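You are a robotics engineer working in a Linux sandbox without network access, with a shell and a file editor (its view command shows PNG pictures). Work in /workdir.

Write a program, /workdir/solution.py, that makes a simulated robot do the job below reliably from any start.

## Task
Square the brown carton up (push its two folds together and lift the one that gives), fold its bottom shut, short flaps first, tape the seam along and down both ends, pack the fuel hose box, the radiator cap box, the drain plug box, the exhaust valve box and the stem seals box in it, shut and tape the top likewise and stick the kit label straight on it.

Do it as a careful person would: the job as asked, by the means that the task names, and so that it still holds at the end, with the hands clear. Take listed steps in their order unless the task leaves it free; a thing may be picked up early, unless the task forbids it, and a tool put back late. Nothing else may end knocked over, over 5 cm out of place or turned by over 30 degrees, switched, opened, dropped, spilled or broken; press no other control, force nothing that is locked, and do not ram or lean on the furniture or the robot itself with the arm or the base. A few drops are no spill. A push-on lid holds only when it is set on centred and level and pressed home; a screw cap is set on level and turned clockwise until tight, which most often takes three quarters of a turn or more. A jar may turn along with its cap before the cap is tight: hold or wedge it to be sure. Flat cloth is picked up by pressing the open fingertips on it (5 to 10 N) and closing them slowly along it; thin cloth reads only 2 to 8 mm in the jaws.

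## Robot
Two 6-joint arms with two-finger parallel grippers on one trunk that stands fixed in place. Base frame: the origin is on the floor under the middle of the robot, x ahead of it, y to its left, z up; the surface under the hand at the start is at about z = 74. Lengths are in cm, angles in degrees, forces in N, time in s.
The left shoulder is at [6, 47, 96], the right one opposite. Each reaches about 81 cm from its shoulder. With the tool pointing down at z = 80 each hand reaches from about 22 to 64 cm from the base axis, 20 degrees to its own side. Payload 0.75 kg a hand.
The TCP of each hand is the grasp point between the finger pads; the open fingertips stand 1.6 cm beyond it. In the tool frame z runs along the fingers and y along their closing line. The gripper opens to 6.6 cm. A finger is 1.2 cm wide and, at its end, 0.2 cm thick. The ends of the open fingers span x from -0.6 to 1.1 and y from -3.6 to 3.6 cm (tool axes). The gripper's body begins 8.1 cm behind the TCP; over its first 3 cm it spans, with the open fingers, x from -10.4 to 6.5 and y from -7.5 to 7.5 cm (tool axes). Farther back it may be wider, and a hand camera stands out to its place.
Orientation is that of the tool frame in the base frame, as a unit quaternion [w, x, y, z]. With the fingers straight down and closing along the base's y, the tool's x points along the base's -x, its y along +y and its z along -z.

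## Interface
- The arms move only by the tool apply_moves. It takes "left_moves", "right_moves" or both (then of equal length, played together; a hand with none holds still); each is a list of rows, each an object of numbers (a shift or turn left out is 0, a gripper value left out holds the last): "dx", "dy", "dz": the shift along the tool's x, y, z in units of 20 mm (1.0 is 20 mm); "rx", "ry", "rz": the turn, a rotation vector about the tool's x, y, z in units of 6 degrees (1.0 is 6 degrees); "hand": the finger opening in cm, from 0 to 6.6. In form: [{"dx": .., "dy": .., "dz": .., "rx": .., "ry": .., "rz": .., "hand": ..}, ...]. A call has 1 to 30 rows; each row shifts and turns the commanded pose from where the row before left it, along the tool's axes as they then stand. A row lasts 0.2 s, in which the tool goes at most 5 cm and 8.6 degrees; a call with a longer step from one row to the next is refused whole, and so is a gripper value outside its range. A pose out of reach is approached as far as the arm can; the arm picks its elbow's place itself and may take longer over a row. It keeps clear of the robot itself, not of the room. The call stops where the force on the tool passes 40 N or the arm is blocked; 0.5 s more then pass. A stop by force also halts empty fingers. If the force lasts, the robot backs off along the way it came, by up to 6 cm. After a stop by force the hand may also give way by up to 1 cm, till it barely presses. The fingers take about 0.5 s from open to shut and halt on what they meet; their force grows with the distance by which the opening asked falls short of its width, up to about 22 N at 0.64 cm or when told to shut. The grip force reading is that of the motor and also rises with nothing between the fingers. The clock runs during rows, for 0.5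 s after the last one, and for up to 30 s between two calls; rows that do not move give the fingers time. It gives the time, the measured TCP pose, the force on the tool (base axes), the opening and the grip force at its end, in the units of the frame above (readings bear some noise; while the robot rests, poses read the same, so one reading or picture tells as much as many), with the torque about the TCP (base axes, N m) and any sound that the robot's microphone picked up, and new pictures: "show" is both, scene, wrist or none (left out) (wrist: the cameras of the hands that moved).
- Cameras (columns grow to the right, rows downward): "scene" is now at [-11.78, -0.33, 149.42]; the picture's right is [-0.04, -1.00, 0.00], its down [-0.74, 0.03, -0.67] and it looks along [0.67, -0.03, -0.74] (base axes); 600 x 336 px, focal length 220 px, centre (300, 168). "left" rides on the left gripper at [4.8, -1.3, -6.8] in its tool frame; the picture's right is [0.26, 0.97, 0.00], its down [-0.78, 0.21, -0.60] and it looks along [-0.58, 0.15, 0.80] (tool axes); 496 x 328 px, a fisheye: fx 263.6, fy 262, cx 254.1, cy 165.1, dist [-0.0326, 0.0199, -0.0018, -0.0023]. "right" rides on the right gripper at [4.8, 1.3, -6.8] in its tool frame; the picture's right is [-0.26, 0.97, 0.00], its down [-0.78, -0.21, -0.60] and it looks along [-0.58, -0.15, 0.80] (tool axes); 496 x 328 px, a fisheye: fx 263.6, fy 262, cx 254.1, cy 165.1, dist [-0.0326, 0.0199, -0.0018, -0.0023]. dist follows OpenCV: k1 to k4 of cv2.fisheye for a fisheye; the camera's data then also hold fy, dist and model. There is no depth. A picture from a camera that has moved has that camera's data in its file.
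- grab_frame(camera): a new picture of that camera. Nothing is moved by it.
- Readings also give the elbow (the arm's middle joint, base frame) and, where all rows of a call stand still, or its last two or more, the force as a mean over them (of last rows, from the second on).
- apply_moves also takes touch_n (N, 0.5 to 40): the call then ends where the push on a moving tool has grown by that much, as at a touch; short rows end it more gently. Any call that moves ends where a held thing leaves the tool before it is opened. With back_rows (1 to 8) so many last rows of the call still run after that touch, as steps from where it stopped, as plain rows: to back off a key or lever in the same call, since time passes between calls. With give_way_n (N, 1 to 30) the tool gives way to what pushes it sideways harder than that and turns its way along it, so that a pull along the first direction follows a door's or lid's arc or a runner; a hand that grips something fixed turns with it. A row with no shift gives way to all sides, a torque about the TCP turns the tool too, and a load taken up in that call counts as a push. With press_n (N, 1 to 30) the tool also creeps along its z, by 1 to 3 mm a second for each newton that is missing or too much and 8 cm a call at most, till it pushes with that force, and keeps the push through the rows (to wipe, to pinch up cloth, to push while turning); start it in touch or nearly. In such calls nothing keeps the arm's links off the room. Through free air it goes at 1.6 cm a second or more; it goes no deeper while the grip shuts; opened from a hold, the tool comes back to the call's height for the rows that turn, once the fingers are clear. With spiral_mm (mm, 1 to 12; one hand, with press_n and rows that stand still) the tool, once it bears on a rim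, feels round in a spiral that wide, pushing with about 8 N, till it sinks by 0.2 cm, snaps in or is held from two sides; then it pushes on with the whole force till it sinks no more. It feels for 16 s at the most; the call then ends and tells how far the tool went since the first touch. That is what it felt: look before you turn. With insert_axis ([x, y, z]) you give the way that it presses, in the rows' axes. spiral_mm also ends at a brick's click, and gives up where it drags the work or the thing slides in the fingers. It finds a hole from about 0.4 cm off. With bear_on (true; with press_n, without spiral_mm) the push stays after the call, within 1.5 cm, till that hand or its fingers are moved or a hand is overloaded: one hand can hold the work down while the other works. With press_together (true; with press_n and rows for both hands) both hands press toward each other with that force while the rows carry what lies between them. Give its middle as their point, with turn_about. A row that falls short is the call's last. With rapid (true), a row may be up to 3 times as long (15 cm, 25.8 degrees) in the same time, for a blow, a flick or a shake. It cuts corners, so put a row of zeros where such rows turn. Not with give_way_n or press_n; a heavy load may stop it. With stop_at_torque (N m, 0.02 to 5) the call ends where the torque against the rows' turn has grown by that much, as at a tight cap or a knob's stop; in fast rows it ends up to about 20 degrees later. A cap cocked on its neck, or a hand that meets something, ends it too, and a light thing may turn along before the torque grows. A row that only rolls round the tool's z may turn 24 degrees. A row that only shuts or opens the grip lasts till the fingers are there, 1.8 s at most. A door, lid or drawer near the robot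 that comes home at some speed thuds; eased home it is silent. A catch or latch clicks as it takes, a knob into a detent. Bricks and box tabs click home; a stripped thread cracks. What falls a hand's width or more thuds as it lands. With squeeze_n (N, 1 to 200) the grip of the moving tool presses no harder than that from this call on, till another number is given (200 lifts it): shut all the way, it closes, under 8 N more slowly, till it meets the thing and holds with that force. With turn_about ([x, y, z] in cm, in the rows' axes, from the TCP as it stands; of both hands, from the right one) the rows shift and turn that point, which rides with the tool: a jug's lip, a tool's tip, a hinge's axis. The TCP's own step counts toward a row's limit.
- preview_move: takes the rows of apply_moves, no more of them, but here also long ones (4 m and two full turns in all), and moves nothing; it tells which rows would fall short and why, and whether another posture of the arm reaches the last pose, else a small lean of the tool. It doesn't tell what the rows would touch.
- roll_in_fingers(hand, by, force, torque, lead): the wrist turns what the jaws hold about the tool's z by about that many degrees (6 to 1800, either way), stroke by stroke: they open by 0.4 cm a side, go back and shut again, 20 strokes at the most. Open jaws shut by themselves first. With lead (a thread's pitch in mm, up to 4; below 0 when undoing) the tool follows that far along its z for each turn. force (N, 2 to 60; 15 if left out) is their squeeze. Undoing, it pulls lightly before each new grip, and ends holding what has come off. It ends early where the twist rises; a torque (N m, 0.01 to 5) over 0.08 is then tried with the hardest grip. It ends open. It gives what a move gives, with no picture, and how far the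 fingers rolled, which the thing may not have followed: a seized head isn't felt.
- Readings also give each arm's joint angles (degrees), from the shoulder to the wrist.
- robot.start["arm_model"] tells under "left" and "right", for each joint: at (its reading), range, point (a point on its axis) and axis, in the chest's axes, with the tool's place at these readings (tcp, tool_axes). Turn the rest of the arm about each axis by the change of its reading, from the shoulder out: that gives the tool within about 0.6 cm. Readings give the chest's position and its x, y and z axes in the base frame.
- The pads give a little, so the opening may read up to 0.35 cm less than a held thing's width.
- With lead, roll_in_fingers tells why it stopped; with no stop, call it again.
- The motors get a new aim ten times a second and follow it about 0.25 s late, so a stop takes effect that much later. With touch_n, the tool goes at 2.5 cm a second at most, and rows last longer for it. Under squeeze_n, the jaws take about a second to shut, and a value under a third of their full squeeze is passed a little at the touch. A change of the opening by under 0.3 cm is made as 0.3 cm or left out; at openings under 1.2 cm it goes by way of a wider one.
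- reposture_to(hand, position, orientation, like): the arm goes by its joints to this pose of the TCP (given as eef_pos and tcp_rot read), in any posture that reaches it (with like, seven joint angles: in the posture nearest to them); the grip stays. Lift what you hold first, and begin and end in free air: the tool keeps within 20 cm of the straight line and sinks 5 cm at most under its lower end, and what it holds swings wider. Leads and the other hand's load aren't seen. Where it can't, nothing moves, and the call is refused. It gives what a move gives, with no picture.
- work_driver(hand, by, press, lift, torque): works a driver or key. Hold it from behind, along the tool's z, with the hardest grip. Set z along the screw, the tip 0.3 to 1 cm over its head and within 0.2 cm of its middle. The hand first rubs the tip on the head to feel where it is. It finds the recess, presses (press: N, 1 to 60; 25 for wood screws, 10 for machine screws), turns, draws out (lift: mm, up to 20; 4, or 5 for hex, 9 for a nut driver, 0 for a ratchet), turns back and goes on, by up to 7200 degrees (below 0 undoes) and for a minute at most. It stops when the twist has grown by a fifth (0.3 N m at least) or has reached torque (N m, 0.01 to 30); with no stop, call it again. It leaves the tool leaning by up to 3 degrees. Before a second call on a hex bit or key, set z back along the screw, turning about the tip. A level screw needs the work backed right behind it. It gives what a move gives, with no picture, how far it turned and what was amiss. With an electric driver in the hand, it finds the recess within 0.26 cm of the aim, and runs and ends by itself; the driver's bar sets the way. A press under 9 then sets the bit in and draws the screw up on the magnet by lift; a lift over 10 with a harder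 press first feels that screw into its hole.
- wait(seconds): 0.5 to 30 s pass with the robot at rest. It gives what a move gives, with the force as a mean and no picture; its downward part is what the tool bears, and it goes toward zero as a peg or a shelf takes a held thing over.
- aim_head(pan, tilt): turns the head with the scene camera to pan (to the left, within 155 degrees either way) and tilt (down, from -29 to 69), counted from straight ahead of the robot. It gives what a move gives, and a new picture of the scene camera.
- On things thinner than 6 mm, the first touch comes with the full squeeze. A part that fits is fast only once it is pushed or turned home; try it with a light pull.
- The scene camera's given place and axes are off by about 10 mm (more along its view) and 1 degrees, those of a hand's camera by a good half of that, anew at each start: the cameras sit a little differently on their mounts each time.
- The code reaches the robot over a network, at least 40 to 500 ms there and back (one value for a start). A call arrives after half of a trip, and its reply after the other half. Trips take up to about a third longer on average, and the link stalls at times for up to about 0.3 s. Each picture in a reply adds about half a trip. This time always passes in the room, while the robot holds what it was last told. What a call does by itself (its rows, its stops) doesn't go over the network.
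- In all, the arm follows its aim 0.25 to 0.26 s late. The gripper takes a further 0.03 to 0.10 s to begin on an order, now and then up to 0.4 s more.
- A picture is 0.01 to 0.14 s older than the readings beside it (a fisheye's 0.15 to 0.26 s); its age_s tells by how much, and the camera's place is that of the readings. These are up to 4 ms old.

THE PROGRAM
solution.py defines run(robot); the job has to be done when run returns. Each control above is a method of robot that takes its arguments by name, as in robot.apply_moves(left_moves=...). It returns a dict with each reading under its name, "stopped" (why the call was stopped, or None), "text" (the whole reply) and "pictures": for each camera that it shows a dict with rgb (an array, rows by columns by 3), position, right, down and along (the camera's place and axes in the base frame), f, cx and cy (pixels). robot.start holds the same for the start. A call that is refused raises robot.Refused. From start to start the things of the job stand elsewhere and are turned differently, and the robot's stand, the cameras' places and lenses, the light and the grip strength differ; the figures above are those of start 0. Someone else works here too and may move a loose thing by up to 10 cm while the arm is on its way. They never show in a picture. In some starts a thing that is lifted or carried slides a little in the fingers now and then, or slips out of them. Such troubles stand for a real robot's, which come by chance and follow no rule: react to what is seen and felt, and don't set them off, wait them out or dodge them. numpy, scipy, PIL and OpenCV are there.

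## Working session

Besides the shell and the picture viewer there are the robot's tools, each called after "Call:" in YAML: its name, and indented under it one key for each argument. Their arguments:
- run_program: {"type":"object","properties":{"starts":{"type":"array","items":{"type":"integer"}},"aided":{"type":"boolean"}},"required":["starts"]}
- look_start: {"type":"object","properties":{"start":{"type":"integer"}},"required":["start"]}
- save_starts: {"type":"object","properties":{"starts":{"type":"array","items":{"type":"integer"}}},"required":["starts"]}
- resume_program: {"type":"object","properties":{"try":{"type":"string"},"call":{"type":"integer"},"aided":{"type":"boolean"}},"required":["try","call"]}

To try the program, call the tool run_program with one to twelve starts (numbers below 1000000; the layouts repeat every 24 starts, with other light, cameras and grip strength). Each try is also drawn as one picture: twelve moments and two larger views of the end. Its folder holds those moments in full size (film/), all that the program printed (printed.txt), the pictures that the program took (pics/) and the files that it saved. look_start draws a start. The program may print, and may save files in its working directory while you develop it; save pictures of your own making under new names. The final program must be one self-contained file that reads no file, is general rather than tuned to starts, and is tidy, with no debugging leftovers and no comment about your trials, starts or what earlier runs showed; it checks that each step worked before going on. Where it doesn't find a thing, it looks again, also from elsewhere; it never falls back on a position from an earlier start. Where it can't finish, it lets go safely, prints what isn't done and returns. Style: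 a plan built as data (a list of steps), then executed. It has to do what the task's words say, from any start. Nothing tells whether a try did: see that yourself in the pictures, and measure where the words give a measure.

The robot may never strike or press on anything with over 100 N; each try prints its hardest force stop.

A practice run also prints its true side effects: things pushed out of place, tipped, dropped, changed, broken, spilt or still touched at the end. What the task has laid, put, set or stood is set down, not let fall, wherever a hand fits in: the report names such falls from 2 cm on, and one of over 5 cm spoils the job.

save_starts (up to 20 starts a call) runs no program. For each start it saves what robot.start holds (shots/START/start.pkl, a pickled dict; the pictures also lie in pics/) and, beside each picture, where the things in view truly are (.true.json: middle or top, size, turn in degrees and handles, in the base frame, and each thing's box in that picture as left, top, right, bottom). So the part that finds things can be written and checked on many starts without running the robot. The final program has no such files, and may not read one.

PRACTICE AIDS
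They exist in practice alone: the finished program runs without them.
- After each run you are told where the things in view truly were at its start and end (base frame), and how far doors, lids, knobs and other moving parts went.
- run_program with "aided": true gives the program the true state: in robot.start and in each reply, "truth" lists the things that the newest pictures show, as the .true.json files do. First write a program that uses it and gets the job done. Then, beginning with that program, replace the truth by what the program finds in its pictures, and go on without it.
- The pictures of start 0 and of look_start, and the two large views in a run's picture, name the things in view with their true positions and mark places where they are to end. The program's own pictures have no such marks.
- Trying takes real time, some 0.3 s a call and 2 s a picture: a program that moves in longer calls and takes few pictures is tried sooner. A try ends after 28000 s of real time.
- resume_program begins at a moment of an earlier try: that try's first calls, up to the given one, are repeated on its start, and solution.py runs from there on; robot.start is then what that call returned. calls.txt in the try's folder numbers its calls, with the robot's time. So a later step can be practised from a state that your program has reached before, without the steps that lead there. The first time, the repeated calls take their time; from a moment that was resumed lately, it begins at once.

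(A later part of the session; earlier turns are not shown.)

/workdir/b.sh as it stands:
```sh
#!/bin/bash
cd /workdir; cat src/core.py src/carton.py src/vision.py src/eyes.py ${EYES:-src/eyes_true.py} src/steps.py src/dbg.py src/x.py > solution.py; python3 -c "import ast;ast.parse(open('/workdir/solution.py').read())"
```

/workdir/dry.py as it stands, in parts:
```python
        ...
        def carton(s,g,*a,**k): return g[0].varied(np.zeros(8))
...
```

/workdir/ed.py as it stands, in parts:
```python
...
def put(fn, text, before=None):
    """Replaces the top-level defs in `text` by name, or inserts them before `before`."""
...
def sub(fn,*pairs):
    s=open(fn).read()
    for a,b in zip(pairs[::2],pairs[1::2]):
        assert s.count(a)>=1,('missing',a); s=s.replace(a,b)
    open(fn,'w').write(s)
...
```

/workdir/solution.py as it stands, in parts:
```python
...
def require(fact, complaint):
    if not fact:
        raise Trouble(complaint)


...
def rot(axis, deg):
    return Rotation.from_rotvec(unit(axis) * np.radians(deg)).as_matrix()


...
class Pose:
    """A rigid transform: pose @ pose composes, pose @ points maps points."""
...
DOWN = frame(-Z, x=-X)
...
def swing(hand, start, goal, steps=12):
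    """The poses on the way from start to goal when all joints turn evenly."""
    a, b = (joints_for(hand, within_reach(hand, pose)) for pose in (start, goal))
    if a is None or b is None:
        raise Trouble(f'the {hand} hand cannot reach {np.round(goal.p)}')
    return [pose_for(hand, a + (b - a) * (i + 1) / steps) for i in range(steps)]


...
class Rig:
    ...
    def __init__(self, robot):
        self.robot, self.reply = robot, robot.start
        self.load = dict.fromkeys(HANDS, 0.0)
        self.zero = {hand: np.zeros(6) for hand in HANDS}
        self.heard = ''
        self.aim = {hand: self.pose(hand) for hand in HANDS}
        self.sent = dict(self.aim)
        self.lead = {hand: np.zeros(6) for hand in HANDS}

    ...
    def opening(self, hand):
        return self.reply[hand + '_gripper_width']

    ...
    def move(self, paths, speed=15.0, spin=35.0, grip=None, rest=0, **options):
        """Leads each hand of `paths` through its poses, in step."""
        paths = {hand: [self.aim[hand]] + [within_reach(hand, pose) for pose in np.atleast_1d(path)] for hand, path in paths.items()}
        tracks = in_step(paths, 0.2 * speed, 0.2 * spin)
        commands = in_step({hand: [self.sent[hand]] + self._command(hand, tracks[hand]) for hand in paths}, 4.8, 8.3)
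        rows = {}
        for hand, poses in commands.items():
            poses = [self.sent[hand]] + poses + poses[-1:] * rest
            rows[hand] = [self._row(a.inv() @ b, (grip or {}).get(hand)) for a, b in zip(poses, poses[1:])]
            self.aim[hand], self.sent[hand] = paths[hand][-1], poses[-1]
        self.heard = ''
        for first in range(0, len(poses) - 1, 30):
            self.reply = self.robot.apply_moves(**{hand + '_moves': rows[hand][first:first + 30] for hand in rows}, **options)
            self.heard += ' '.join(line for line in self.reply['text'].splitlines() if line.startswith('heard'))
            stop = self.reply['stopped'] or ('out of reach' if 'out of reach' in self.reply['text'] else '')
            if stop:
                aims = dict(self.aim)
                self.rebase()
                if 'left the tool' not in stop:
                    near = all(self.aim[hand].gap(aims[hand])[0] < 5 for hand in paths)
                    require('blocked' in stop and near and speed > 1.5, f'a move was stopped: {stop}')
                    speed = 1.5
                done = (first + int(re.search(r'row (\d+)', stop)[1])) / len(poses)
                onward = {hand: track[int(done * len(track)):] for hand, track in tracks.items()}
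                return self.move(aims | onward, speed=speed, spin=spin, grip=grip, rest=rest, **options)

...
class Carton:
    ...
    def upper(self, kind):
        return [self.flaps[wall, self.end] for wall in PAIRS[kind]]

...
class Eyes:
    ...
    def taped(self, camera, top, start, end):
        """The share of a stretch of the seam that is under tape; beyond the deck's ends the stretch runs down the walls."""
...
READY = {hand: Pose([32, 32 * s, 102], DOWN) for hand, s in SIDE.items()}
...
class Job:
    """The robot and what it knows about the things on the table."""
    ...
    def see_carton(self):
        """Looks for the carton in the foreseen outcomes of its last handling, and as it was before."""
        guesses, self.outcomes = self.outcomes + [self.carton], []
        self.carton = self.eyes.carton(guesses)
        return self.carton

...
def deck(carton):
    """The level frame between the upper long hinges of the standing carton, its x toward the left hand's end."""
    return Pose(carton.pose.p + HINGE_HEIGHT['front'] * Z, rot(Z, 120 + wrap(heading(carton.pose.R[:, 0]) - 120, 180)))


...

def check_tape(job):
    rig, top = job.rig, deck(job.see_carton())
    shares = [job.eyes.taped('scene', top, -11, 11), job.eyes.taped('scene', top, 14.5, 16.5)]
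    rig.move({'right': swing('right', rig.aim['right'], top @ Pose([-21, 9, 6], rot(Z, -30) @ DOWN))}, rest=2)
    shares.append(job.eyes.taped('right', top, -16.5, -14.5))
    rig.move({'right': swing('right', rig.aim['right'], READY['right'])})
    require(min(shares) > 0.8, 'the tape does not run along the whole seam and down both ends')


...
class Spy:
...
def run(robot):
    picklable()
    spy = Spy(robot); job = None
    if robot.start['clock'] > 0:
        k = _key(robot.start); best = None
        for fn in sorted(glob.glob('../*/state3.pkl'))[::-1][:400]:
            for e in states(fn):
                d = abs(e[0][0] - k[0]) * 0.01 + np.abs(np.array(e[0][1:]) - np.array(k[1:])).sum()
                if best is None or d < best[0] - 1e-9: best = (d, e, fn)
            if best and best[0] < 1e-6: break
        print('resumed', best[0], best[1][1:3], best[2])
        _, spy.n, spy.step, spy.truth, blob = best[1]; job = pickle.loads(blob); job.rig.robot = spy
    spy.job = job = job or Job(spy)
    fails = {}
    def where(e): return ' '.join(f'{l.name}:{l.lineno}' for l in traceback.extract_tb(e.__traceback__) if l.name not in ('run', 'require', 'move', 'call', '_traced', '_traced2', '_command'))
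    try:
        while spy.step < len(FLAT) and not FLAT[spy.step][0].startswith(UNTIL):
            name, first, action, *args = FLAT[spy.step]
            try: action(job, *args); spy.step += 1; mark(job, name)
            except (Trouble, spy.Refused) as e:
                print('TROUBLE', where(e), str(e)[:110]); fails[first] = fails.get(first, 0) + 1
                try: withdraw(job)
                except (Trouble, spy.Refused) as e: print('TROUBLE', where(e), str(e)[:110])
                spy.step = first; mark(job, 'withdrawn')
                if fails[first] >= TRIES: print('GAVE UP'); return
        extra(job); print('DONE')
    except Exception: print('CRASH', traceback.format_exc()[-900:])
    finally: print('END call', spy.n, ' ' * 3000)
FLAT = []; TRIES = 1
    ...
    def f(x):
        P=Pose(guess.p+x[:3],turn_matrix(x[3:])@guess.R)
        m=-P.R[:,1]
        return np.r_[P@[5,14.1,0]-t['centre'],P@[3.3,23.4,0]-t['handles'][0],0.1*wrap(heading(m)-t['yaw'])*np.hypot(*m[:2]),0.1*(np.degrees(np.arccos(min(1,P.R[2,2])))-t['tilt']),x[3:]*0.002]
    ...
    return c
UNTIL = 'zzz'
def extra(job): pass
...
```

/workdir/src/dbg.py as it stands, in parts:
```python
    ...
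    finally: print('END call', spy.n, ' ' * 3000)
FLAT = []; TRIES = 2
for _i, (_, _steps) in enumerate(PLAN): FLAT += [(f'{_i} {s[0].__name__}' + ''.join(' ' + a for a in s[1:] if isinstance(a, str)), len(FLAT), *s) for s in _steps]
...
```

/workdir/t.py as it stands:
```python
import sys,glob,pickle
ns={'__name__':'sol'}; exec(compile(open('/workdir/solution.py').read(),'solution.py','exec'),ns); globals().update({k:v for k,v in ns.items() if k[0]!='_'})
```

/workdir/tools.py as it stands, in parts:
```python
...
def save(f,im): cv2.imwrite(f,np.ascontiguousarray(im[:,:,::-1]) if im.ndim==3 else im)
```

```bash
cd /workdir && cat src/vision.py; cat dry.py | head -70; cat sum.sh show.sh pic.sh last.sh film.sh ed.py
```

```text
# ---------------------------------------------------------------- fitting blocks to pictures

def ramp(value, low, high):
    return np.clip((value - low) / (high - low), 0, 1)


def tint(hue, width, strength, rgb):
    """How well, from 0 to 1, colours match a hue (red 0, green 120, blue 240) of at least this strength."""
    r, g, b = np.moveaxis(rgb, -1, 0)
    chroma = (r - (g + b) / 2 + 0.866j * (g - b)) / (rgb.max(-1) + 0.1)
    off = np.abs(wrap(np.angle(chroma, deg=True) - hue))
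    return ramp(np.abs(chroma), strength / 2, strength) * ramp(off, width + 6, width)


def whiteness(level, rgb):
    return 5 * np.log(np.maximum(rgb.min(-1) / level, 1))


def darkness(rgb):
    return ramp(rgb.max(-1), 0.62, 0.45) * ramp(rgb.min(-1) + 0.05, 0.65 * rgb.max(-1), 0.8 * rgb.max(-1) + 0.01)


# `edged` stuff has dark parts beside it; for other stuff a dark neighbour is the robot, in front of it.
Stuff = namedtuple('Stuff', 'like edged', defaults=[False])


class View:
    """A picture, its colours scaled so that the grey table reads 1, and its camera (axes: right, down, along)."""

    def __init__(self, picture, pose, grey=1):
        self.pose, self.dist = pose, picture.get('dist')
        self.focal = vec(picture['f'], picture.get('fy', picture['f']))
        self.centre = vec(picture['cx'], picture['cy']) - 0.5
        self.rgb = (picture['rgb'] / grey).astype(np.float32)

    def pixels(self, points):
        """Where points, given in the camera's axes, show."""
        off = np.hypot(points[..., 0], points[..., 1]) + 1e-9
        angle = np.minimum(np.arctan2(off, points[..., 2]), 1.4)
        radius = np.tan(angle) if self.dist is None else angle * np.polyval([*self.dist[::-1], 1], angle**2)
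        return self.centre + self.focal * points[..., :2] * (radius / off)[..., None]

    def colours(self, pixels, image=None):
        image = self.rgb if image is None else image.astype(np.float32)
        rows = pixels.reshape(-1, *pixels.shape[-2:]).astype(np.float32)
        return cv2.remap(image, rows, None, cv2.INTER_LINEAR).reshape(pixels.shape[:-1] + image.shape[2:])

    def at(self, points, image=None):
        return self.colours(self.pixels(self.pose.inv() @ points), image)


def block(size, pose=Pose()):
    """A list of one block: its middle and its three half edges."""
    return np.vstack([pose.p, (pose.R * size).T / 2])[None]


def drum(radius, height, pose):
    """A cylinder, made of blocks."""
    return np.vstack([block((2 * radius, radius * 0.39, height), pose @ Pose(R=rot(Z, turn))) for turn in np.arange(0, 180, 22.5)])


def placed(pose, blocks):
    return blocks @ pose.R.T + np.outer((1, 0, 0, 0), pose.p)


def depths(blocks, rays):
    """Per block and ray from the origin: how many ray lengths away they meet."""
    inverse = np.linalg.inv(blocks[:, 1:])
    slope = rays @ inverse + 1e-12
    middle, half = blocks[:, :1] @ inverse / slope, 1 / np.abs(slope)
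    enter, leave = (middle - half).max(-1), (middle + half).min(-1)
    return np.where((0 < enter) & (enter < leave), enter, np.inf)


class Outline:
    """Points along the edges of blocks that stand out in a view; `inner` ones have another block behind them."""

    def __init__(self, view, blocks):
        blocks = placed(view.pose.inv(), blocks)
        pixel = np.linalg.norm(blocks[:, 0], axis=1).mean() / view.focal[0]
        eyes = -(blocks[:, :1] @ np.linalg.inv(blocks[:, 1:]))[:, 0]
        rows = []
        for n, axis, a, b in product(range(len(blocks)), range(3), (-1, 1), (-1, 1)):
            if (a * eyes[n, axis - 2] > 1) != (b * eyes[n, axis - 1] > 1):
                count = min(30, int(np.linalg.norm(blocks[n, axis + 1]) / pixel / 1.2))
                rows += [(n, axis + 1, 1, *([(2 * i + 1) / count - 1, a, b] * 2)[3 - axis:6 - axis]) for i in range(count)]
        (self.owner, axis), self.mix = np.array(rows)[:, :2].T.astype(int), np.array(rows)[:, 2:]
        points = self.points(blocks)
        reach = np.linalg.norm(points, axis=1)
        out = unit(np.cross(blocks[self.owner, axis], points))
        out *= (-np.sign(np.sum(out * blocks[self.owner, 0], axis=1)) * reach / view.focal[0])[:, None]
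        behind, faces = (depths(blocks, points + 2.5 * out) - 1) * reach, unit(blocks[:, 3])
        flush = (np.abs(np.sum(faces[self.owner] * faces[behind.argmin(0)], axis=1)) > 0.9) & (behind.min(0) < 3)
        pixels = view.pixels(points)
        shown = (((depths(blocks, points).min(0) - 1) * reach > -0.6) & (behind.min(0) > -3) & ~flush
                 & (np.abs(pixels - view.centre) < view.centre).all(1))
        self.view, self.inner = view, np.isfinite(behind.min(0))[shown]
        self.owner, self.mix, self.out, self.pixels = self.owner[shown], self.mix[shown], out[shown], pixels[shown]
        self.normal = unit(view.pixels(points[shown] + self.out) - self.pixels)

    def points(self, blocks):
        return np.einsum('nk,nkj->nj', self.mix, blocks[self.owner])

    def shifts(self, blocks, camera):
        """By how many pixels the points move outward when the blocks and the camera's pose become these."""
        return np.sum((self.view.pixels(camera.inv() @ self.points(blocks)) - self.pixels) * self.normal, axis=1)

    def edges(self, stuff, radius):
        """Per point: how far out the picture has an edge of this stuff, and how clear it is."""
        steps = np.arange(-2 * radius - 3, 2 * radius + 3.1, 0.5)
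        rgb = cv2.blur(self.view.colours(self.pixels[:, None] + steps[:, None] * self.normal[:, None]), (3, 1))
        like, hidden = stuff.like(rgb), darkness(rgb) * (not stuff.edged)
        slope = np.linalg.norm(rgb[:, 2:] - rgb[:, :-2], axis=-1)
        before, peak, after = slope[:, 2:-4], slope[:, 3:-3], slope[:, 4:-2]
        contrast = ramp(peak / (np.linalg.norm(rgb[:, 4:-4], axis=-1) + 0.2), 0.02, 0.12)
        clear = np.where(self.inner[:, None], 0.6 * like[:, :-8] * like[:, 8:], np.clip(like[:, :-8] - like[:, 8:], 0, 1))
        clear *= contrast * (1 - hidden[:, 8:]) * (peak > before) * (peak >= after)
        offset = steps[4:-4] + np.clip((after - before) / (8 * peak - 4 * (before + after) + 1e-9), -0.25, 0.25)
        pick = np.arange(len(clear)), (clear * np.exp(-(offset / radius)**2 / 2)).argmax(1)
        return offset[pick], clear[pick]

    def support(self, stuff):
        """The length, in pixels, that lies on an edge, less that which plainly doesn't."""
        offset, clear = self.edges(stuff, 1.5)
        inside, beside = self.view.colours(self.pixels + np.multiply.outer((-2, 2), self.normal))
        plain = (1 - darkness(inside)) * (1 - darkness(beside))
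        wrong = 1 - stuff.like(inside) + np.abs(stuff.like(beside) - self.inner)
        crowd = np.exp(-np.sum((self.pixels[:, None] - self.pixels)**2, axis=-1) / 12).sum(1)
        return np.sum((clear * np.exp(-offset**2 / 4) - plain * (0.25 + 0.5 * wrong)) * 6 / crowd)


def fit(views, shape, spread, stuff, radii=(4, 3, 2, 1.5, 1, 1), cameras=None):
    """The values, within about `spread` of zero, that lay the blocks shape(values) on the pictures' edges.

    Also returns the share of the outline that then lies on an edge. With cameras(values) the views move too.
    """
    spread = np.asarray(spread, float)
    values, poses = np.zeros(len(spread)), [view.pose for view in views]
    cameras = cameras or (lambda values: poses)
    for radius in radii:
        for view, pose in zip(views, cameras(values)):
            view.pose = pose
        outlines = {n: outline for n, view in enumerate(views) for outline in [Outline(view, shape(values))] if len(outline.pixels)}
        if not outlines:
            return values, 0
        offset, clear = np.hstack([outline.edges(stuff, radius) for outline in outlines.values()])
        trials = [(shape(values + step), cameras(values + step)) for step in np.diag(spread / 100)]
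        slopes = 100 * np.array([np.hstack([outline.shifts(blocks, moved[n]) for n, outline in outlines.items()])
                                 for blocks, moved in trials])
        step = np.zeros(len(spread))
        for tolerance in radius * vec(3, 2, 1.3, 1, 1):
            weighted = slopes * clear / (1 + ((offset - step @ slopes) / tolerance)**2)**2 / (6 * radius**2)
            step = np.linalg.solve(weighted @ slopes.T + np.eye(len(spread)), weighted @ offset - values / spread)
        values += step * spread
    return values, np.mean(clear * np.exp(-((offset - step @ slopes) / radius)**2 / 2))


def nudge(values):
    return Pose(values[:3], turn_matrix(values[3:6]))


def best(options):
    """Of (thing, score) pairs, the one with the highest score."""
    return max(options, key=lambda option: option[1])


def locate(view, blocks, stuff, spots, turns):
    """Of these spots and turns about the vertical, the pose in which the blocks best cover the stuff, and how well."""
    like = np.minimum(stuff.like(view.rgb), 1)
    options = [(Pose(), -1)]
    for turn in turns if len(spots) else ():
        turned = placed(Pose(R=rot(Z, turn)), blocks)
        outline = Outline(view, placed(Pose(spots.mean(0)), turned))
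        points, out = outline.points(turned)[~outline.inner], outline.out[~outline.inner] @ view.pose.R.T
        scores = sum(view.at(spots[:, None] + points - gap * out, like) - view.at(spots[:, None] + points + gap * out, like)
                     for gap in (1, 3)).mean(1) / 2
        options.append((Pose(spots[scores.argmax()], rot(Z, turn)), scores.max()))
    return best(options)


def grid(xs, ys, z, step):
    return np.array([(x, y, z) for x in np.arange(*xs, step) for y in np.arange(*ys, step)])


def slid(values):
    return Pose([*values[:2], 0], rot(Z, values[2]))


def find(views, blocks, stuff, guess, spread, radii=(2, 1.5, 1, 1)):
    """The pose of a rigid thing near a guess, and the share of its outline that shows."""
    values, match = fit(views, lambda values: placed(guess @ nudge(values), blocks), spread, stuff, radii)
    return guess @ nudge(values), match
#!/usr/bin/env python3
# dry.py RUN CALL: kinematic dry run of solution.py from a mark; the eyes return what is expected
from t import *
import t,io,contextlib
ns=t.ns; picklable()
def dry(run,call=None):
    E=list(states(run+'/state3.pkl')); e=[e for e in E if e[1]==call][-1] if call else E[0]
    job=pickle.loads(e[4]); job.bench.R=rot(Z,float(os.environ.get("H",140))); rig=job.rig; job.outcomes=[]
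    class Fake:
        Refused=ValueError
        def __init__(s): s.P=dict(rig.sent); s.q={h:joints_for(h,s.P[h]) for h in HANDS}; s.w={h:2.0 for h in HANDS}; s.room=(99,); s.start=s.r(); s.t=0
        def r(s):
            d={'clock':0,'stopped':None,'text':'clock'}
            for h in HANDS:
                q=joints_for(h,s.P[h],s.q[h]); s.q[h]=s.q[h] if q is None else q
                P=(pose_for(h,s.q[h]+rig.zero[h])@pose_for(h,s.q[h]).inv()).inv()@rig.aim[h]; x,y,z,w=Rotation.from_matrix(P.R).as_quat()
                d.update({h+'_eef_pos':P.p,h+'_tcp_rot':[w,x,y,z],h+'_joint angles':np.insert(s.q[h],2,0),h+'_force':[0,0,0],h+'_torque':[0,0,0],h+'_gripper_width':s.w[h]})
            return d
        def apply_moves(s,**k):
            at=[f'{l.name}:{l.lineno}' for l in traceback.extract_stack() if l.filename=='solution.py' and l.name not in('call','move','_traced','_traced2','grip','approach','press','roll')][-1]
            s.t+=0.8+0.2*len(k.get('left_moves') or k['right_moves'])
            for h in HANDS:
                for r in k.get(h+'_moves',[]):
                    s.P[h]=s.P[h]@Pose(2*vec(r['dx'],r['dy'],r['dz']),turn_matrix(6*vec(r['rx'],r['ry'],r['rz']))); q=joints_for(h,s.P[h],s.q[h]); s.q[h]=s.q[h] if q is None else q
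                    s.room=min(s.room,(round(joint_room(s.q[h])),h,at,s.q[h].round().tolist()))
            return s.r()
        def reposture_to(s,hand,position,orientation,like):
            w,x,y,z=orientation; s.P[hand]=Pose(position,Rotation.from_quat([x,y,z,w]).as_matrix()); s.q[hand]=np.delete(like,2); return s.r()
        def __getattr__(s,n): return lambda **k: s.r()
    f=Fake(); rig.robot=Spy(f); ns['require']=lambda *a:0; ns['holds_gun']=ns['holds_card']=lambda *a:True; real=job.eyes
    class Blind:
        held_gun=near_gun=near_label=held_label=laid_label=lambda s,g,*a: g
        on_table=staticmethod(real.on_table)
        def carton(s,g,*a,**k): return g[0].varied(np.zeros(8))
        def box(s,n,g,*a): f.w['left']=BOXES[n][1]; s.n=n; return g
        def boxes(s,n):
            if traceback.extract_stack()[-6].name=='draw_near': job.boxes[s.n]=Pose([50,20,job.boxes[s.n].p[2]])
            return job.boxes
        def gun(s): return job.gun
        def label(s): return job.label
        def __getattr__(s,n): return lambda *a,**k: True
    spot=ns['free_spot']
    def fs(job,name,*a): job.boxes[name]=spot(job,name,*a); return job.boxes[name]
    ns['free_spot']=fs; job.eyes=Blind(); job.boxes={n:job.boxes.get(n) or Pose([40,50,76]) for n in (job.boxes if call else BOXES)}; step=e[2]; todo=[]
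    while step<len(FLAT) and not FLAT[step][0].startswith(UNTIL): todo.append(FLAT[step][:1]+FLAT[step][2:]); step+=1
    try:
      for name,action,*args in todo:
        f.room=(99,)
        with contextlib.redirect_stdout(io.StringIO()): action(job,*args)
        if f.room[0]<5: print(name,*f.room)
      print('dry ok',run[-10:],round(f.t))
    except Trouble as x:
        print('DRY FAIL',run[-10:],name,x,[f'{l.name}:{l.lineno} {l.line[:70]}' for l in traceback.extract_tb(x.__traceback__) if l.filename=='solution.py' and l.name not in('move','_command','_traced','_traced2','in_step','swing')])
    ns['free_spot']=spot
for run in sorted(glob.glob(f'/workdir/runs/{sys.argv[1]}'+('' if 'start' in sys.argv[1] else '*'))): dry(run,*map(int,sys.argv[2:]))
#!/bin/bash
# sum.sh [RUN]: troubles and the last mark of each try
cd /workdir; N=${1:-$(ls runs | tail -1 | cut -d_ -f1)}
for R in $(ls -dv runs/${N}_*); do echo "== ${R:5} $(grep '^@' $R/printed.txt | grep -v withdrawn | tail -1)"; grep -E "^TROUBLE|^Trouble|^Not done|^The job|CRASH|DONE|Error|!! |label off${2:+|$2}" $R/printed.txt | sed 's/  */ /g; s/; the comm.*//; s/a move was stopped.*//; s/the force on the tool passed its limit at/F/' | cut -c1-130 | head -${L:-8}; done
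#!/bin/bash
# show.sh [n pictures] [cols] [grep]: print the last run(s) and make a montage of the last pictures of each
N=$(ls runs | tail -1 | cut -d_ -f1)
for R in runs/${N}_*; do echo "== $R"; cut -c1-170 $R/printed.txt | sed 's/ *$//; s/  */ /g; s/\[ /[/g' | grep -v '^$' | grep -v '^END\|^resumed' | grep -E "${3:-.}" | tail -${L:-45}; done
python3 - "$N" "${1:-8}" "${2:-4}" <<'PY'
import sys,glob
from PIL import Image,ImageDraw
n,cols=int(sys.argv[2]),int(sys.argv[3]); ims=[]
for R in sorted(glob.glob(f'runs/{sys.argv[1]}_*')):
  for f in sorted(glob.glob(R+'/pics/*.png'))[-n:] if n else []:
    im=Image.open(f).convert('RGB')
    im=im.crop((160,40,440,225)).resize((400,264),Image.LANCZOS) if 'scene' in f else im.rotate(180).resize((400,264),Image.LANCZOS)
    ImageDraw.Draw(im).text((3,3),f[5:],fill=(255,255,0)); ims.append(im)
if ims:
    W=Image.new('RGB',(400*min(cols,len(ims)),264*((len(ims)+cols-1)//cols)))
    for i,im in enumerate(ims): W.paste(im,((i%cols)*400,(i//cols)*264))
    W.save('v/a.png')
PY
#!/bin/bash
# pic.sh RUN cols idx... (negative indices into the pictures of the run)
R=$(ls -d runs/$1*|head -1); shift
python3 - $R "$@" <<'PY'
import sys,glob
from PIL import Image,ImageDraw
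fs=sorted(glob.glob(sys.argv[1]+'/pics/*.png')); cols=int(sys.argv[2]); fs=[fs[int(i)] for i in sys.argv[3:]]
W=Image.new('RGB',(400*cols,290*((len(fs)+cols-1)//cols)))
for i,f in enumerate(fs):
    im=Image.open(f).convert('RGB'); im=(im.crop((165,25,455,235)) if 'scene' in f else im.rotate(180)).resize((400,290),Image.LANCZOS); ImageDraw.Draw(im).text((3,3),f[-13:],fill=(255,255,0)); W.paste(im,((i%cols)*400,(i//cols)*290))
W.save('v/a.png')
PY
#!/bin/bash
# last.sh RUN: the last film frame of each try, cropped
python3 - "$@" <<'PY'
import sys,glob
from PIL import Image,ImageDraw
fs=[sorted(glob.glob(d+'/film/*.png'))[-1] for a in sys.argv[1:] for d in sorted(glob.glob(f'/workdir/runs/{a}'+('' if 'start' in a else '*')))]
cols=min(3,len(fs)); W=Image.new('RGB',(420*cols,280*((len(fs)+cols-1)//cols)))
for i,f in enumerate(fs):
    im=Image.open(f).convert('RGB').crop((170,45,470,245)).resize((420,280),Image.LANCZOS); ImageDraw.Draw(im).text((3,3),f[14:25],fill=(255,255,0)); W.paste(im,((i%cols)*420,(i//cols)*280))
W.save('/workdir/v/a.png')
PY
#!/bin/bash
# film.sh RUN frames... : montage of film frames
R=$(ls -d runs/$1*|head -1); shift
python3 - $R "$@" <<'PY'
import sys,glob
from PIL import Image,ImageDraw
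fs=sorted(glob.glob(sys.argv[1]+'/film/*.png')); fs=[fs[int(i)] for i in sys.argv[2:]] or fs
cols=min(3,len(fs)); W=Image.new('RGB',(400*cols,260*((len(fs)+cols-1)//cols)))
for i,f in enumerate(fs):
    im=Image.open(f).convert('RGB').crop((150,85,490,306)).resize((400,260),Image.LANCZOS); ImageDraw.Draw(im).text((3,3),f[-11:],fill=(255,255,0)); W.paste(im,((i%cols)*400,(i//cols)*260))
W.save('v/a.png')
PY
import re,sys
def put(fn, text, before=None):
    """Replaces the top-level defs in `text` by name, or inserts them before `before`."""
    s=open(fn).read()
    for block in re.split(r'\n(?=def |class )', '\n'+text.strip('\n'))[1:]:
        name=re.match(r'(def|class) \w+[(:]',block).group(0); block=block.rstrip('\n')+'\n'
        m=re.search(r'^'+re.escape(name)+r'.*\n(?:(?:[ ].*)?\n)*',s,re.M)
        if m: s=s[:m.start()]+block+('\n\n' if m.end()<len(s) else '')+s[m.end():]
        elif before: i=s.index('\n'+before)+1; s=s[:i]+block+'\n\n'+s[i:]
        else: s=s.rstrip('\n')+'\n\n\n'+block
    open(fn,'w').write(s)
def sub(fn,*pairs):
    s=open(fn).read()
    for a,b in zip(pairs[::2],pairs[1::2]):
        assert s.count(a)>=1,('missing',a); s=s.replace(a,b)
    open(fn,'w').write(s)
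S='/workdir/src/steps.py'; C='/workdir/src/core.py'
EY='/workdir/src/eyes.py'; V='/workdir/src/vision.py'; K='/workdir/src/carton.py'; D='/workdir/src/dbg.py'; ET='/workdir/src/eyes_true.py'
```

```bash
cd /workdir && ls runs | tail -12; L=60 ./show.sh 0; cat rec.py; cat tf.py
```

```text
094_start1
094_start2
094_start4
094_start5
095_start1
096_start2
097_start2
098_start1
099_start1
100_start1
101_start1
102_start1
== runs/102_start1
 fold_long_top_flaps:1489 l e [0.2 -0.3 1.3] F [-4 7 17] w6.3
 push_long_flaps:1480 r e [0.4 0.6 1.7] F [0 0 14] w2.9
 push_long_flaps:1480 r e [0.5 0.8 2.2] F [0 1 16] w2.9
 T: p [33.9 -4.7 79.2] yaw 142 tilt 0 sq 89 B[f90 r90 l90] T[f-26 r90 b90 l95] EYE [-0.6 0.3 0.4 0.7 -0.5 2.7 -0.4 20.2 -2.8] 73.11
 push_long_flaps:1479 l e [0.5 0.2 0.9] F [2 3 6] w3.0
 push_long_flaps:1480 l e [0.2 -0.4 1.9] F [-1 5 17] w3.0
 T: p [33.9 -4.8 79.2] yaw 142 tilt 0 sq 89 B[] T[f90 b90 l90] EYE [-0.6 0.2 0.5 0.6 0.6 2.9 0. 18.7 0. ] 68.43
@461 t890 10 fold_long_top_flaps
 hold_seam:1500 l e [0.1 -0.3 1.4] F [-2 10 16] w6.5
 hold_seam:1500 l e [0.2 -0.6 2.5] F [-6 12 24] w6.6
 T: p [33.9 -4.8 79.2] yaw 142 tilt 0 sq 89 B[] T[f90 r90 b90 l90]
@469 t907 10 hold_seam
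@476 t933 10 take_gun
 gun at [-17.7 -2.4 5.3] eye [0.3 0.2 -0.5] hold [3.3 18.4 -0.3] -38 0.66
 gun at [-15.6 0.2 -3.5] eye [0.5 0.4 -0.3] hold [3.4 18.4 -0.3] -39 0.66
 tape_seam:1264 l e [-0. -0.8 2.5] F [-7 12 22] w6.5
 tape_seam:1265 r e [0.4 -0.9 -0.1] F [5 -3 -2] w2.3 heard: rip
 tape_seam:1265 r e [0.8 -1.2 -0.3] F [13 -2 -6] w2.3 heard: snap, rip
 tape_seam:1265 r e [1.1 -1.5 -0.2] F [14 -3 -5] w2.4
 tape_seam:1265 r e [1.3 -1.7 -0.1] F [15 -4 -5] w2.4
 tape_seam:1266 r e [1.3 -1.4 0.1] F [6 -5 -8] w2.4 heard: snap, rip, rip
 tape_seam:1268 l e [0.5 -1. 2.6] F [5 -8 8] w6.5
 gun at [-10.9 -0.3 3.3] eye [0.6 0.9 -0.3] hold [3.4 18.6 -0.5] -40 0.62
 tape_seam:1270 r e [-0. -0.1 0.2] F [3 2 1] w2.2 heard: rip
 tape_seam:1270 r e [0.2 0.2 1.7] F [3 1 12] w2.2 heard: rip
 tape_seam:1270 r e [0.2 0.2 2. ] F [4 0 12] w2.2
 tape_seam:1271 r e [0.3 -0.1 1.9] F [4 4 6] w2.3 heard: rip, rip
 tape_seam:1275 l e [-0.1 -0.3 1.4] F [-4 3 12] w2.9
 tape_seam:1275 l e [0.2 -0.8 2.6] F [1 1 19] w2.9
 tape_seam:1276 r e [0. -0.1 -0.2] F [4 -14 -4] w2.3 heard: rip, rip, rip
 gun at [19.7 -2.5 1.2] eye [-0.7 -0. 0.1] hold [3.1 18.6 -0.4] -41 0.54
 tape_seam:1278 l e [0.3 -0.8 2.6] F [5 -3 11] w2.9
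 tape_seam:1280 r e [-0.9 0.1 -0.2] F [-7 16 -5] w2.3 heard: rip
 tape_seam:1280 r e [-1.3 0.2 -0.2] F [-8 15 -6] w2.3
 tape_seam:1281 r e [-1.1 0.1 -0. ] F [-6 6 -2] w2.3 heard: rip
 tape_seam:1282 r e [-0. -0.3 -0. ] F [0 10 1] w2.2 heard: snap
 gun at [-12.7 10.1 8.8] eye [0.4 0.9 -0.4] hold [3.3 18.7 -0.5] -41 0.67
 tape_seam:1285 l e [0.1 -0.8 2.6] F [-4 4 16] w2.9
@516 t1010 10 tape_seam
 !! stop at call 518 row 11 (right hand): the held thing left the tool; the commanded
 !! stop at call 522 row 9 (right hand): the force on the tool passed its limit at 49
TROUBLE lay_gun_down:1293 lower:304 press:296 a move was stopped: stopped in row 9 (right hand): the force on the tool passed its limit at 49 N (the reading
 T: p [34.3 -5.3 79.2] yaw 142 tilt 0 sq 89 B[] T[f90 r90 b90 l90]
@533 t1041 withdrawn
GAVE UP
from t import *
picklable()
def recs(run): 
    return [r for d in sorted(glob.glob(f'/workdir/runs/{run}*')) if os.path.exists(d+'/rec.pkl') for r in [dict(e, run=d[14:]) for e in states(d+'/rec.pkl')]]
def sheet(ims, cols, fn='/workdir/v/a.png'):
    h,w=ims[0].shape[:2]; W=np.zeros((h*((len(ims)+cols-1)//cols), w*cols,3),np.uint8)
    for i,im in enumerate(ims): W[i//cols*h:(i//cols+1)*h, i%cols*w:(i%cols+1)*w]=im if im.ndim==3 else im[...,None]
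    cv2.imwrite(fn,W[:,:,::-1])
def given(p): return Pose(p['position'], frame(p['along'], x=p['right']))
def draw(view, blocks, stuff=None, s=2, im=None, col=(0,255,255)):
    if im is None: im=cv2.resize(np.clip(view.rgb*150,0,255).astype(np.uint8),None,fx=s,fy=s,interpolation=cv2.INTER_CUBIC)
    o=Outline(view, blocks); ok=np.ones(len(o.pixels),bool)
    if stuff and len(ok): off,cl=o.edges(stuff,1); ok=(abs(off)<1.2)&(cl>0.2)
    for p,k in zip(o.pixels,ok):
        u,v=((p+.5)*s).astype(int)
        if 0<=u<im.shape[1]-1 and 0<=v<im.shape[0]-1: im[v:v+2,u:u+2]=col if k else (255,0,0)
    return im
class Replay:
    """Eyes on recorded pictures."""
    def __init__(s): s.robot=s; s.zero={h:np.zeros(6) for h in HANDS}; s.eyes=RealEyes(s)
    def use(s,r): s.r=r; s.reply=r['reply']; return s.eyes
    def grab_frame(s,camera): return {'pictures':s.r['pics']}
    correction,joints,pose,opening=Rig.correction,Rig.joints,Rig.pose,Rig.opening
def old_replay(run):
    R=[r for r in recs(run) if r['run']==run]; g=Replay(); e=g.eyes
    fn=f'v/cal_{run}.pkl'
    if not os.path.exists(fn):
        sid={'081_start6':'082_start6','081_start2':'082_start2'}.get(run); p=[r for r in R if r['kind']=='survey'][0]; c=true_carton(p['truth'])
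        if sid:
            Q=[r for r in recs(sid) if r['run']==sid]; p=Q[0]['pics']['scene']
            e.calibrate([('scene',None,View(p,given(p)))]+[(h,np.delete(r['reply'][h+'_joint angles'],2),View(r['pics'][h],given(r['pics'][h]))) for r in Q[1::3] for h in [r['arg'][0]]])
        else:
            v=g.use(p).view(); rgb=v.at(grid((30,60),(-35,50),TABLE,2)); e.grey['scene']=np.median(rgb[np.ptp(rgb,axis=1)<.17*rgb.max(1)],0); v=e.view(); P=v.pose
            e.mount['scene']=nudge(fit([v],lambda x:c.blocks(),[1,1,1.5,1,1,1],CARDBOARD,(8,5,3,2,1,1),lambda x:[P@nudge(x)])[0]); e.grey['left']=e.grey['right']=vec(135,135,135)
        pickle.dump((e.grey,e.mount,g.zero),open(fn,'wb'))
    e.grey,e.mount,g.zero=pickle.load(open(fn,'rb')); return g,R
def crop(im,uv,w,h):
    u,v=np.clip(np.array(uv,int)-(w//2,h//2),0,(im.shape[1]-w,im.shape[0]-h)); return im[v:v+h,u:u+w]
def replay(run):
    R=[r for r in recs(run) if r['run']==run]; g=Replay(); e=g.eyes
    cal=[r for r in R if r['kind']=='calibrate'] or [next(states(sorted(f for f in glob.glob(f'/workdir/runs/*_{run.split("_")[1]}/rec.pkl') if f[14:]<run and next(states(f))['kind']=='calibrate')[-1]))]
    _,e.grey,e.mount,g.zero,e.table=cal[-1]['args']; return g,R
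def names(*a): return sorted(os.path.basename(d) for x in a for d in glob.glob(f'/workdir/runs/{x}'+('' if 'start' in x else '*')))
from rec import *
ims=[]
for run in names(*sys.argv[1:]):
    g,R=replay(run)
    for r in R:
        if r['kind']=='taped' and r['args'][0]=='right':
            e=g.use(r); v=e.view('right'); cam,top,a,b=r['args']
            im=np.clip(v.rgb*140,0,255).astype(np.uint8).copy()
            run_=np.arange(a,b,0.25); x=np.clip(run_,-12.35,12.35)
            pts=np.column_stack([x,0*x,-np.abs(run_-x)])[:,None]+np.outer(np.arange(-6,6.1,3),Y)
            for u,w in v.pixels(v.pose.inv()@(top@pts[[0,-1]])).reshape(-1,2).astype(int): cv2.circle(im,(int(u),int(w)),1,(0,255,255),-1)
            ims.append(im); print(run,e.taped(*r['args']))
sheet(ims,3)
```

```bash
cd /workdir && for f in runs/0[6-9]*/printed.txt runs/1*/printed.txt; do awk -v f=${f:5:12} '/left the tool/{s=$0; w=1} /^@|^TROUBLE/{if(w){print f, substr(s,7,42), "->", substr($0,1,60); w=0}}' $f; done | tail -50; sed -n 515,522p runs/102_start1/calls.txt | cut -c1-200; ls runs/102_start1
```

```text
062_start6/p r e [0. 0. 0.] F [1 1 1] w1.9   stopped in -> @99 t172 fold the short bottom flaps
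067_start6/p stop at call 99 row 1 (left hand): the hel -> @106 t184 fold the short bottom flaps
070_start6/p stop at call 99 row 1 (left hand): the hel -> @106 t184 fold the short bottom flaps
075_start6/p stop at call 260 row 2 (right hand): the h -> @267 t526 fold the short top flaps
081_start1/p stop at call 118 row 2 (left hand): the he -> @124 t231 fold the short bottom flaps
081_start6/p stop at call 119 ght hand): the held thing -> @124 t224 fold the short bottom flaps
085_start0/p stop at call 58 ft hand): the held thing l -> @105 t227 make room
085_start1/p stop at call 177 row 1 (right hand): the h -> @185 t348 fold the short bottom flaps
085_start2/p stop at call 183 row 2 (left hand): the he -> @191 t384 fold the short bottom flaps
085_start3/p stop at call 174 row 1 (left hand): the he -> @182 t373 fold the short bottom flaps
091_start1/p stop at call 47 row 14 (left hand): the he -> @88 t197 make room
091_start1/p stop at call 166 row 2 (left hand): the he -> @174 t332 fold the short bottom flaps
091_start2/p stop at call 174 row 1 (right hand): the h -> @182 t358 fold the short bottom flaps
091_start4/p stop at call 81 row 1 (left hand): the hel -> TROUBLE a move was stopped: stopped in row 2 (left hand): th
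091_start5/p stop at call 153 ft hand): the held thing  -> @160 t303 fold the short bottom flaps
094_start1/p stop at call 177 row 1 (left hand): the he -> @185 t342 3 fold_short_flaps
094_start2/p stop at call 190 row 1 (right hand): the h -> @198 t381 3 fold_short_flaps
094_start4/p stop at call 178 row 2 (left hand): the he -> @186 t372 3 fold_short_flaps
094_start5/p stop at call 164 row 2 (left hand): the he -> @172 t320 3 fold_short_flaps
100_start1/p stop at call 315 row 3 (left hand): the he -> @341 t664 5 pack drain plug box
102_start1/p stop at call 518 row 11 (right hand): the  -> TROUBLE lay_gun_down:1293 lower:304 press:296 a move was sto
515 1004.6 s apply_moves
516 1009.7 s apply_moves
517 1016.5 s apply_moves
518 1020.0 s apply_moves
519 1020.9 s reposture_to
520 1021.8 s reposture_to
521 1022.7 s apply_moves
522 1025.3 s apply_moves
calls.txt
film
film.png
pics
printed.txt
rec.pkl
solution.py
state3.pkl
```

```bash
cd /workdir && cat > e.py <<'EOF'
from ed import *
sub(C,"""        self.heard = ''
        for first in range""","""        self.heard, openings = '', {hand: self.opening(hand) for hand in paths}
        for first in range""",
"""                if 'left the tool' not in stop:
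""","""                if 'left the tool' in stop:
                    require(grip or all(self.opening(hand) > max(0.1, openings[hand] / 2) for hand in paths), 'the held thing slipped out')
                else:
""")
put(S,'''
def is_taped(job):
    """Whether tape runs along the whole upper seam and down both ends."""
    rig, top = job.rig, deck(job.see_carton())
    if min(job.carton.upper('long')) < 70 or min(job.eyes.taped('scene', top, *ends) for ends in ((-11, 11), (14.5, 16.5))) < 0.8:
        return False
    rig.move({'right': swing('right', rig.aim['right'], top @ Pose([-21, 9, 6], rot(Z, -30) @ DOWN))}, rest=2)
    share = job.eyes.taped('right', top, -16.5, -14.5)
    rig.move({'right': swing('right', rig.aim['right'], READY['right'])})
    return share > 0.8
''','def check_tape')
put(S,'''
def check_tape(job):
    require(is_taped(job), 'the tape does not run along the whole seam and down both ends')
''')
sub(D,"    spy.job = job = job or Job(spy)\n","    spy.job = job = job or Job(spy)\n    if JUMP: spy.step = [f[0].startswith(JUMP) for f in FLAT].index(True)\n","UNTIL = 'zzz'","UNTIL = 'zzz'; JUMP = ''")
EOF
python3 e.py && ./b.sh && H=142 ./dry.py 094_start5 && sed -i "s/JUMP = ''/JUMP = '10 check_tape'/; s/TRIES = 2/TRIES = 1/" solution.py
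```

```text
dry ok 094_start5 843
```

Call:
resume_program:
  try: "102_start1"
  call: 533
  aided: true

```text
start 1: the program ran to its end; ended at 1071 s after 17 calls; force stops 0; side effects: none; picture: runs/103_start1/film.png
truly, at the start (base frame, cm): fuel hose box middle [43.6, 32.1, 76.0], turned -37.0 degrees; brown carton inside top [41.0, -3.5, 82.8], turned -104.0 degrees; radiator cap box middle [38.1, 45.1, 76.0], turned 112.0 degrees; drain plug box middle [34.7, 22.9, 75.3], turned 1.0 degrees; exhaust valve box middle [52.3, 15.8, 75.4], turned 106.0 degrees; stem seals box middle [31.3, 31.8, 75.1], turned 11.0 degrees; kit label middle [55.9, -44.1, 81.5], turned -66.0 degrees; brown carton back wall middle [41.4, -21.1, 75.2], turned to 178.0 degrees (shut 90.0, open 0.0); brown carton back bottom flap middle [32.2, -18.8, 75.2], turned to 0.0 degrees (shut 90.0, open 0.0); brown carton front bottom flap middle [36.3, -2.3, 74.2], turned to 0.0 degrees (shut 90.0, open 0.0); brown carton back top flap middle [50.5, -23.3, 75.2], turned to 0.0 degrees (shut 90.0, open 0.0); brown carton left wall middle [46.2, -1.1, 74.9], turned to 2.0 degrees (shut 90.0, open 0.0); brown carton left bottom flap middle [37.5, 1.0, 74.9], turned to 0.0 degrees (shut 90.0, open 0.0); brown carton front top flap middle [54.5, -6.8, 74.2], turned to 0.0 degrees (shut 90.0, open 0.0); brown carton left top flap middle [54.9, -3.3, 74.9], turned to 0.0 degrees (shut 90.0, open 0.0); red tape gun middle [37.1, -47.2, 76.9], turned 70.0 degrees
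truly, at the end (base frame, cm): brown carton middle [40.0, 1.3, 79.2], turned -38.0 degrees; kit label middle [55.9, -44.1, 81.5], turned -66.0 degrees; red tape gun middle [44.9, -45.5, 80.5], turned 151.0 degrees; brown carton back top flap middle [32.3, -9.3, 84.3], turned to 90.2 degrees (shut 90.0, open 0.0); brown carton right top flap middle [41.0, -10.6, 83.9], turned to 90.0 degrees (shut 90.0, open 0.0); brown carton back wall middle [29.7, -12.7, 79.2], turned to 91.1 degrees (shut 90.0, open 0.0); brown carton right wall middle [44.5, -13.2, 79.2], turned to 88.9 degrees (shut 90.0, open 0.0); brown carton front top flap middle [37.4, -2.1, 84.3], turned to 90.3 degrees (shut 90.0, open 0.0); brown carton left top flap middle [28.6, -0.8, 83.9], turned to 90.0 degrees (shut 90.0, open 0.0); label feeder middle [58.3, -43.0, 77.7], turned -66.0 degrees; brown carton left wall middle [25.2, 1.7, 79.2], turned to 88.9 degrees (shut 90.0, open 0.0)
truly, parts that move: brown carton back wall turns from 90 (shut) to 0 (open) degrees: 178 at the start, 91.1 to 178 on the way, 91.1 at the end; brown carton back bottom flap turns from 90 (shut) to 0 (open) degrees: 0 at the start, 0 to 0 on the way, 0 at the end; brown carton front bottom flap turns from 90 (shut) to 0 (open) degrees: 0 at the start, 0 to 0 on the way, 0 at the end; brown carton back top flap turns from 90 (shut) to 0 (open) degrees: 0 at the start, -27.4 to 90.3 on the way, 90.2 at the end; brown carton left wall turns from 90 (shut) to 0 (open) degrees: 2 at the start, 2 to 88.9 on the way, 88.9 at the end; brown carton left bottom flap turns from 90 (shut) to 0 (open) degrees: 0 at the start, 0 to 0 on the way, 0 at the end; brown carton front top flap turns from 90 (shut) to 0 (open) degrees: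 0 at the start, -26.4 to 90.3 on the way, 90.3 at the end; brown carton left top flap turns from 90 (shut) to 0 (open) degrees: 0 at the start, 0 to 95.5 on the way, 90 at the end
```

```bash
cd /workdir && L=60 ./show.sh 0; ls runs/103*/pics
```

```text
== runs/103_start1
 T: p [34.8 -5.7 79.2] yaw 142 tilt 0 sq 89 B[] T[f90 r90 b90 l90]
 taped -11 1.0
 taped 14.5 1.0
 taped -16.5 0.0
TROUBLE check_tape:1315 the tape does not run along the whole seam and down both ends
 withdraw:1526 l e [0. 0. 0.] F [1 0 -1] w6.6 r e [0. -0. 0.] F [1 0 0] w4.2 heard: thud
 T: p [34.8 -5.7 79.2] yaw 142 tilt 0 sq 89 B[] T[f90 r90 b90 l90]
@550 t1069 withdrawn
GAVE UP
595_right.json
595_right.png
596_scene.json
596_scene.png
597_left.json
597_left.png
598_right.json
598_right.png
599_scene.json
599_scene.png
600_scene.json
600_scene.png
602_right.json
602_right.png
610_scene.json
610_scene.png
611_left.json
611_left.png
612_right.json
612_right.png
```

```bash
cd /workdir && head -3 runs/103_start1/printed.txt | cut -c1-200; python3 - <<'EOF'
from PIL import Image
fs=['595_right','596_scene','602_right','610_scene']
W=Image.new('RGB',(1200,672))
for i,f in enumerate(fs): W.paste(Image.open(f'/workdir/runs/103_start1/pics/{f}.png').convert('RGB'),((i%2)*600,(i//2)*336))
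W.save('/workdir/v/a.png')
EOF
```

```text
resumed 0.3289999999999925 (533, 23) ../102_start1/state3.pkl
     T: p [34.8 -5.7 79.2] yaw 142 tilt 0 sq 89 B[] T[f90 r90 b90 l90] 
   taped -11 1.0
```

View /workdir/v/a.png

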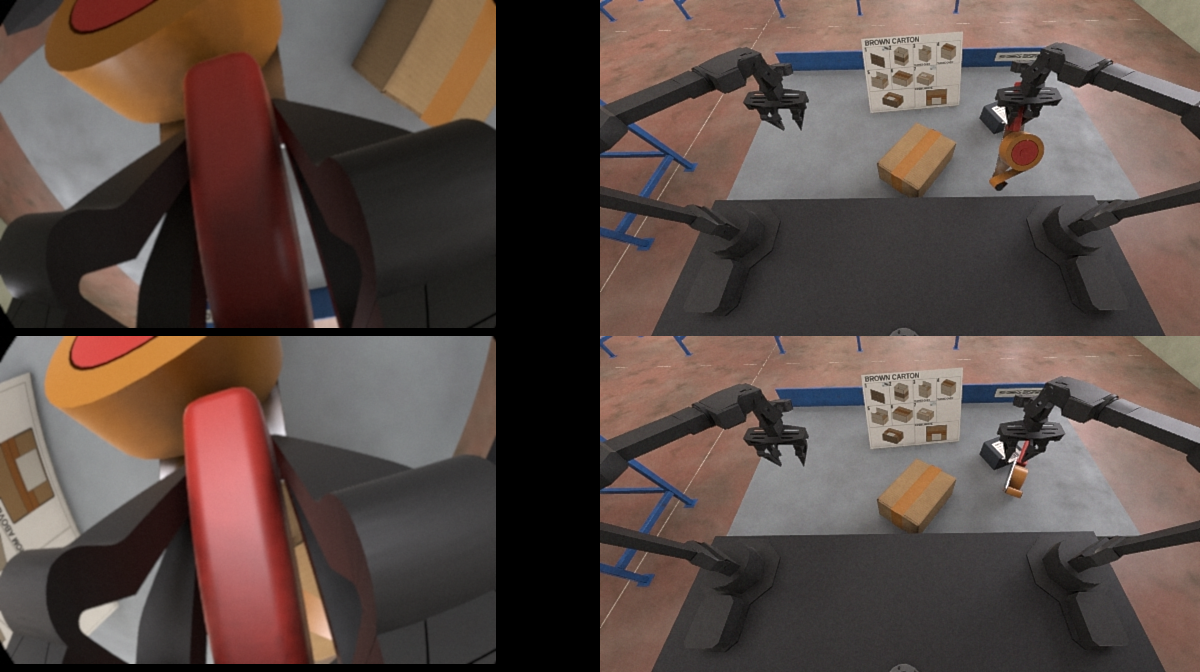

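```bash
cd /workdir && ./b.sh && sed -i "s/TRIES = 2/TRIES = 1/" solution.py
```

```text
(no output)
```

Call:
resume_program:
  try: "102_start1"
  call: 516
  aided: true

```text
start 1: the program ran to its end; ended at 1049 s after 19 calls; force stops 0; side effects: none; picture: runs/104_start1/film.png
truly, at the start (base frame, cm): fuel hose box middle [43.6, 32.1, 76.0], turned -37.0 degrees; brown carton inside top [41.0, -3.5, 82.8], turned -104.0 degrees; radiator cap box middle [38.1, 45.1, 76.0], turned 112.0 degrees; drain plug box middle [34.7, 22.9, 75.3], turned 1.0 degrees; exhaust valve box middle [52.3, 15.8, 75.4], turned 106.0 degrees; stem seals box middle [31.3, 31.8, 75.1], turned 11.0 degrees; kit label middle [55.9, -44.1, 81.5], turned -66.0 degrees; brown carton back wall middle [41.4, -21.1, 75.2], turned to 178.0 degrees (shut 90.0, open 0.0); brown carton back bottom flap middle [32.2, -18.8, 75.2], turned to 0.0 degrees (shut 90.0, open 0.0); brown carton front bottom flap middle [36.3, -2.3, 74.2], turned to 0.0 degrees (shut 90.0, open 0.0); brown carton back top flap middle [50.5, -23.3, 75.2], turned to 0.0 degrees (shut 90.0, open 0.0); brown carton left wall middle [46.2, -1.1, 74.9], turned to 2.0 degrees (shut 90.0, open 0.0); brown carton left bottom flap middle [37.5, 1.0, 74.9], turned to 0.0 degrees (shut 90.0, open 0.0); brown carton front top flap middle [54.5, -6.8, 74.2], turned to 0.0 degrees (shut 90.0, open 0.0); brown carton left top flap middle [54.9, -3.3, 74.9], turned to 0.0 degrees (shut 90.0, open 0.0); red tape gun middle [37.1, -47.2, 76.9], turned 70.0 degrees
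truly, at the end (base frame, cm): brown carton middle [40.0, 1.3, 79.2], turned -37.0 degrees; kit label middle [55.9, -44.1, 81.5], turned -66.0 degrees; brown carton back top flap middle [31.8, -10.0, 86.9], turned to 53.3 degrees (shut 90.0, open 0.0); red tape gun middle [37.3, -47.3, 76.9], turned 71.0 degrees; brown carton right top flap middle [41.1, -10.6, 84.0], turned to 88.3 degrees (shut 90.0, open 0.0); brown carton back wall middle [29.7, -12.7, 79.2], turned to 91.1 degrees (shut 90.0, open 0.0); brown carton right wall middle [44.5, -13.1, 79.2], turned to 88.9 degrees (shut 90.0, open 0.0); brown carton front top flap middle [37.9, -1.5, 86.9], turned to 52.5 degrees (shut 90.0, open 0.0); brown carton right bottom flap middle [41.1, -10.6, 74.5], turned to 89.7 degrees (shut 90.0, open 0.0); brown carton left top flap middle [28.6, -0.9, 84.0], turned to 88.3 degrees (shut 90.0, open 0.0); label feeder middle [58.3, -43.0, 77.7], turned -66.0 degrees; brown carton left wall middle [25.2, 1.7, 79.2], turned to 88.9 degrees (shut 90.0, open 0.0)
truly, parts that move: brown carton back wall turns from 90 (shut) to 0 (open) degrees: 178 at the start, 91.1 to 178 on the way, 91.1 at the end; brown carton back bottom flap turns from 90 (shut) to 0 (open) degrees: 0 at the start, 0 to 0 on the way, 0 at the end; brown carton front bottom flap turns from 90 (shut) to 0 (open) degrees: 0 at the start, 0 to 0 on the way, 0 at the end; brown carton back top flap turns from 90 (shut) to 0 (open) degrees: 0 at the start, -27.4 to 90.3 on the way, 53.3 at the end; brown carton left wall turns from 90 (shut) to 0 (open) degrees: 2 at the start, 2 to 88.9 on the way, 88.9 at the end; brown carton left bottom flap turns from 90 (shut) to 0 (open) degrees: 0 at the start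, 0 to 0 on the way, 0 at the end; brown carton front top flap turns from 90 (shut) to 0 (open) degrees: 0 at the start, -26.4 to 90.3 on the way, 52.5 at the end; brown carton left top flap turns from 90 (shut) to 0 (open) degrees: 0 at the start, 0 to 95.5 on the way, 88.3 at the end
```

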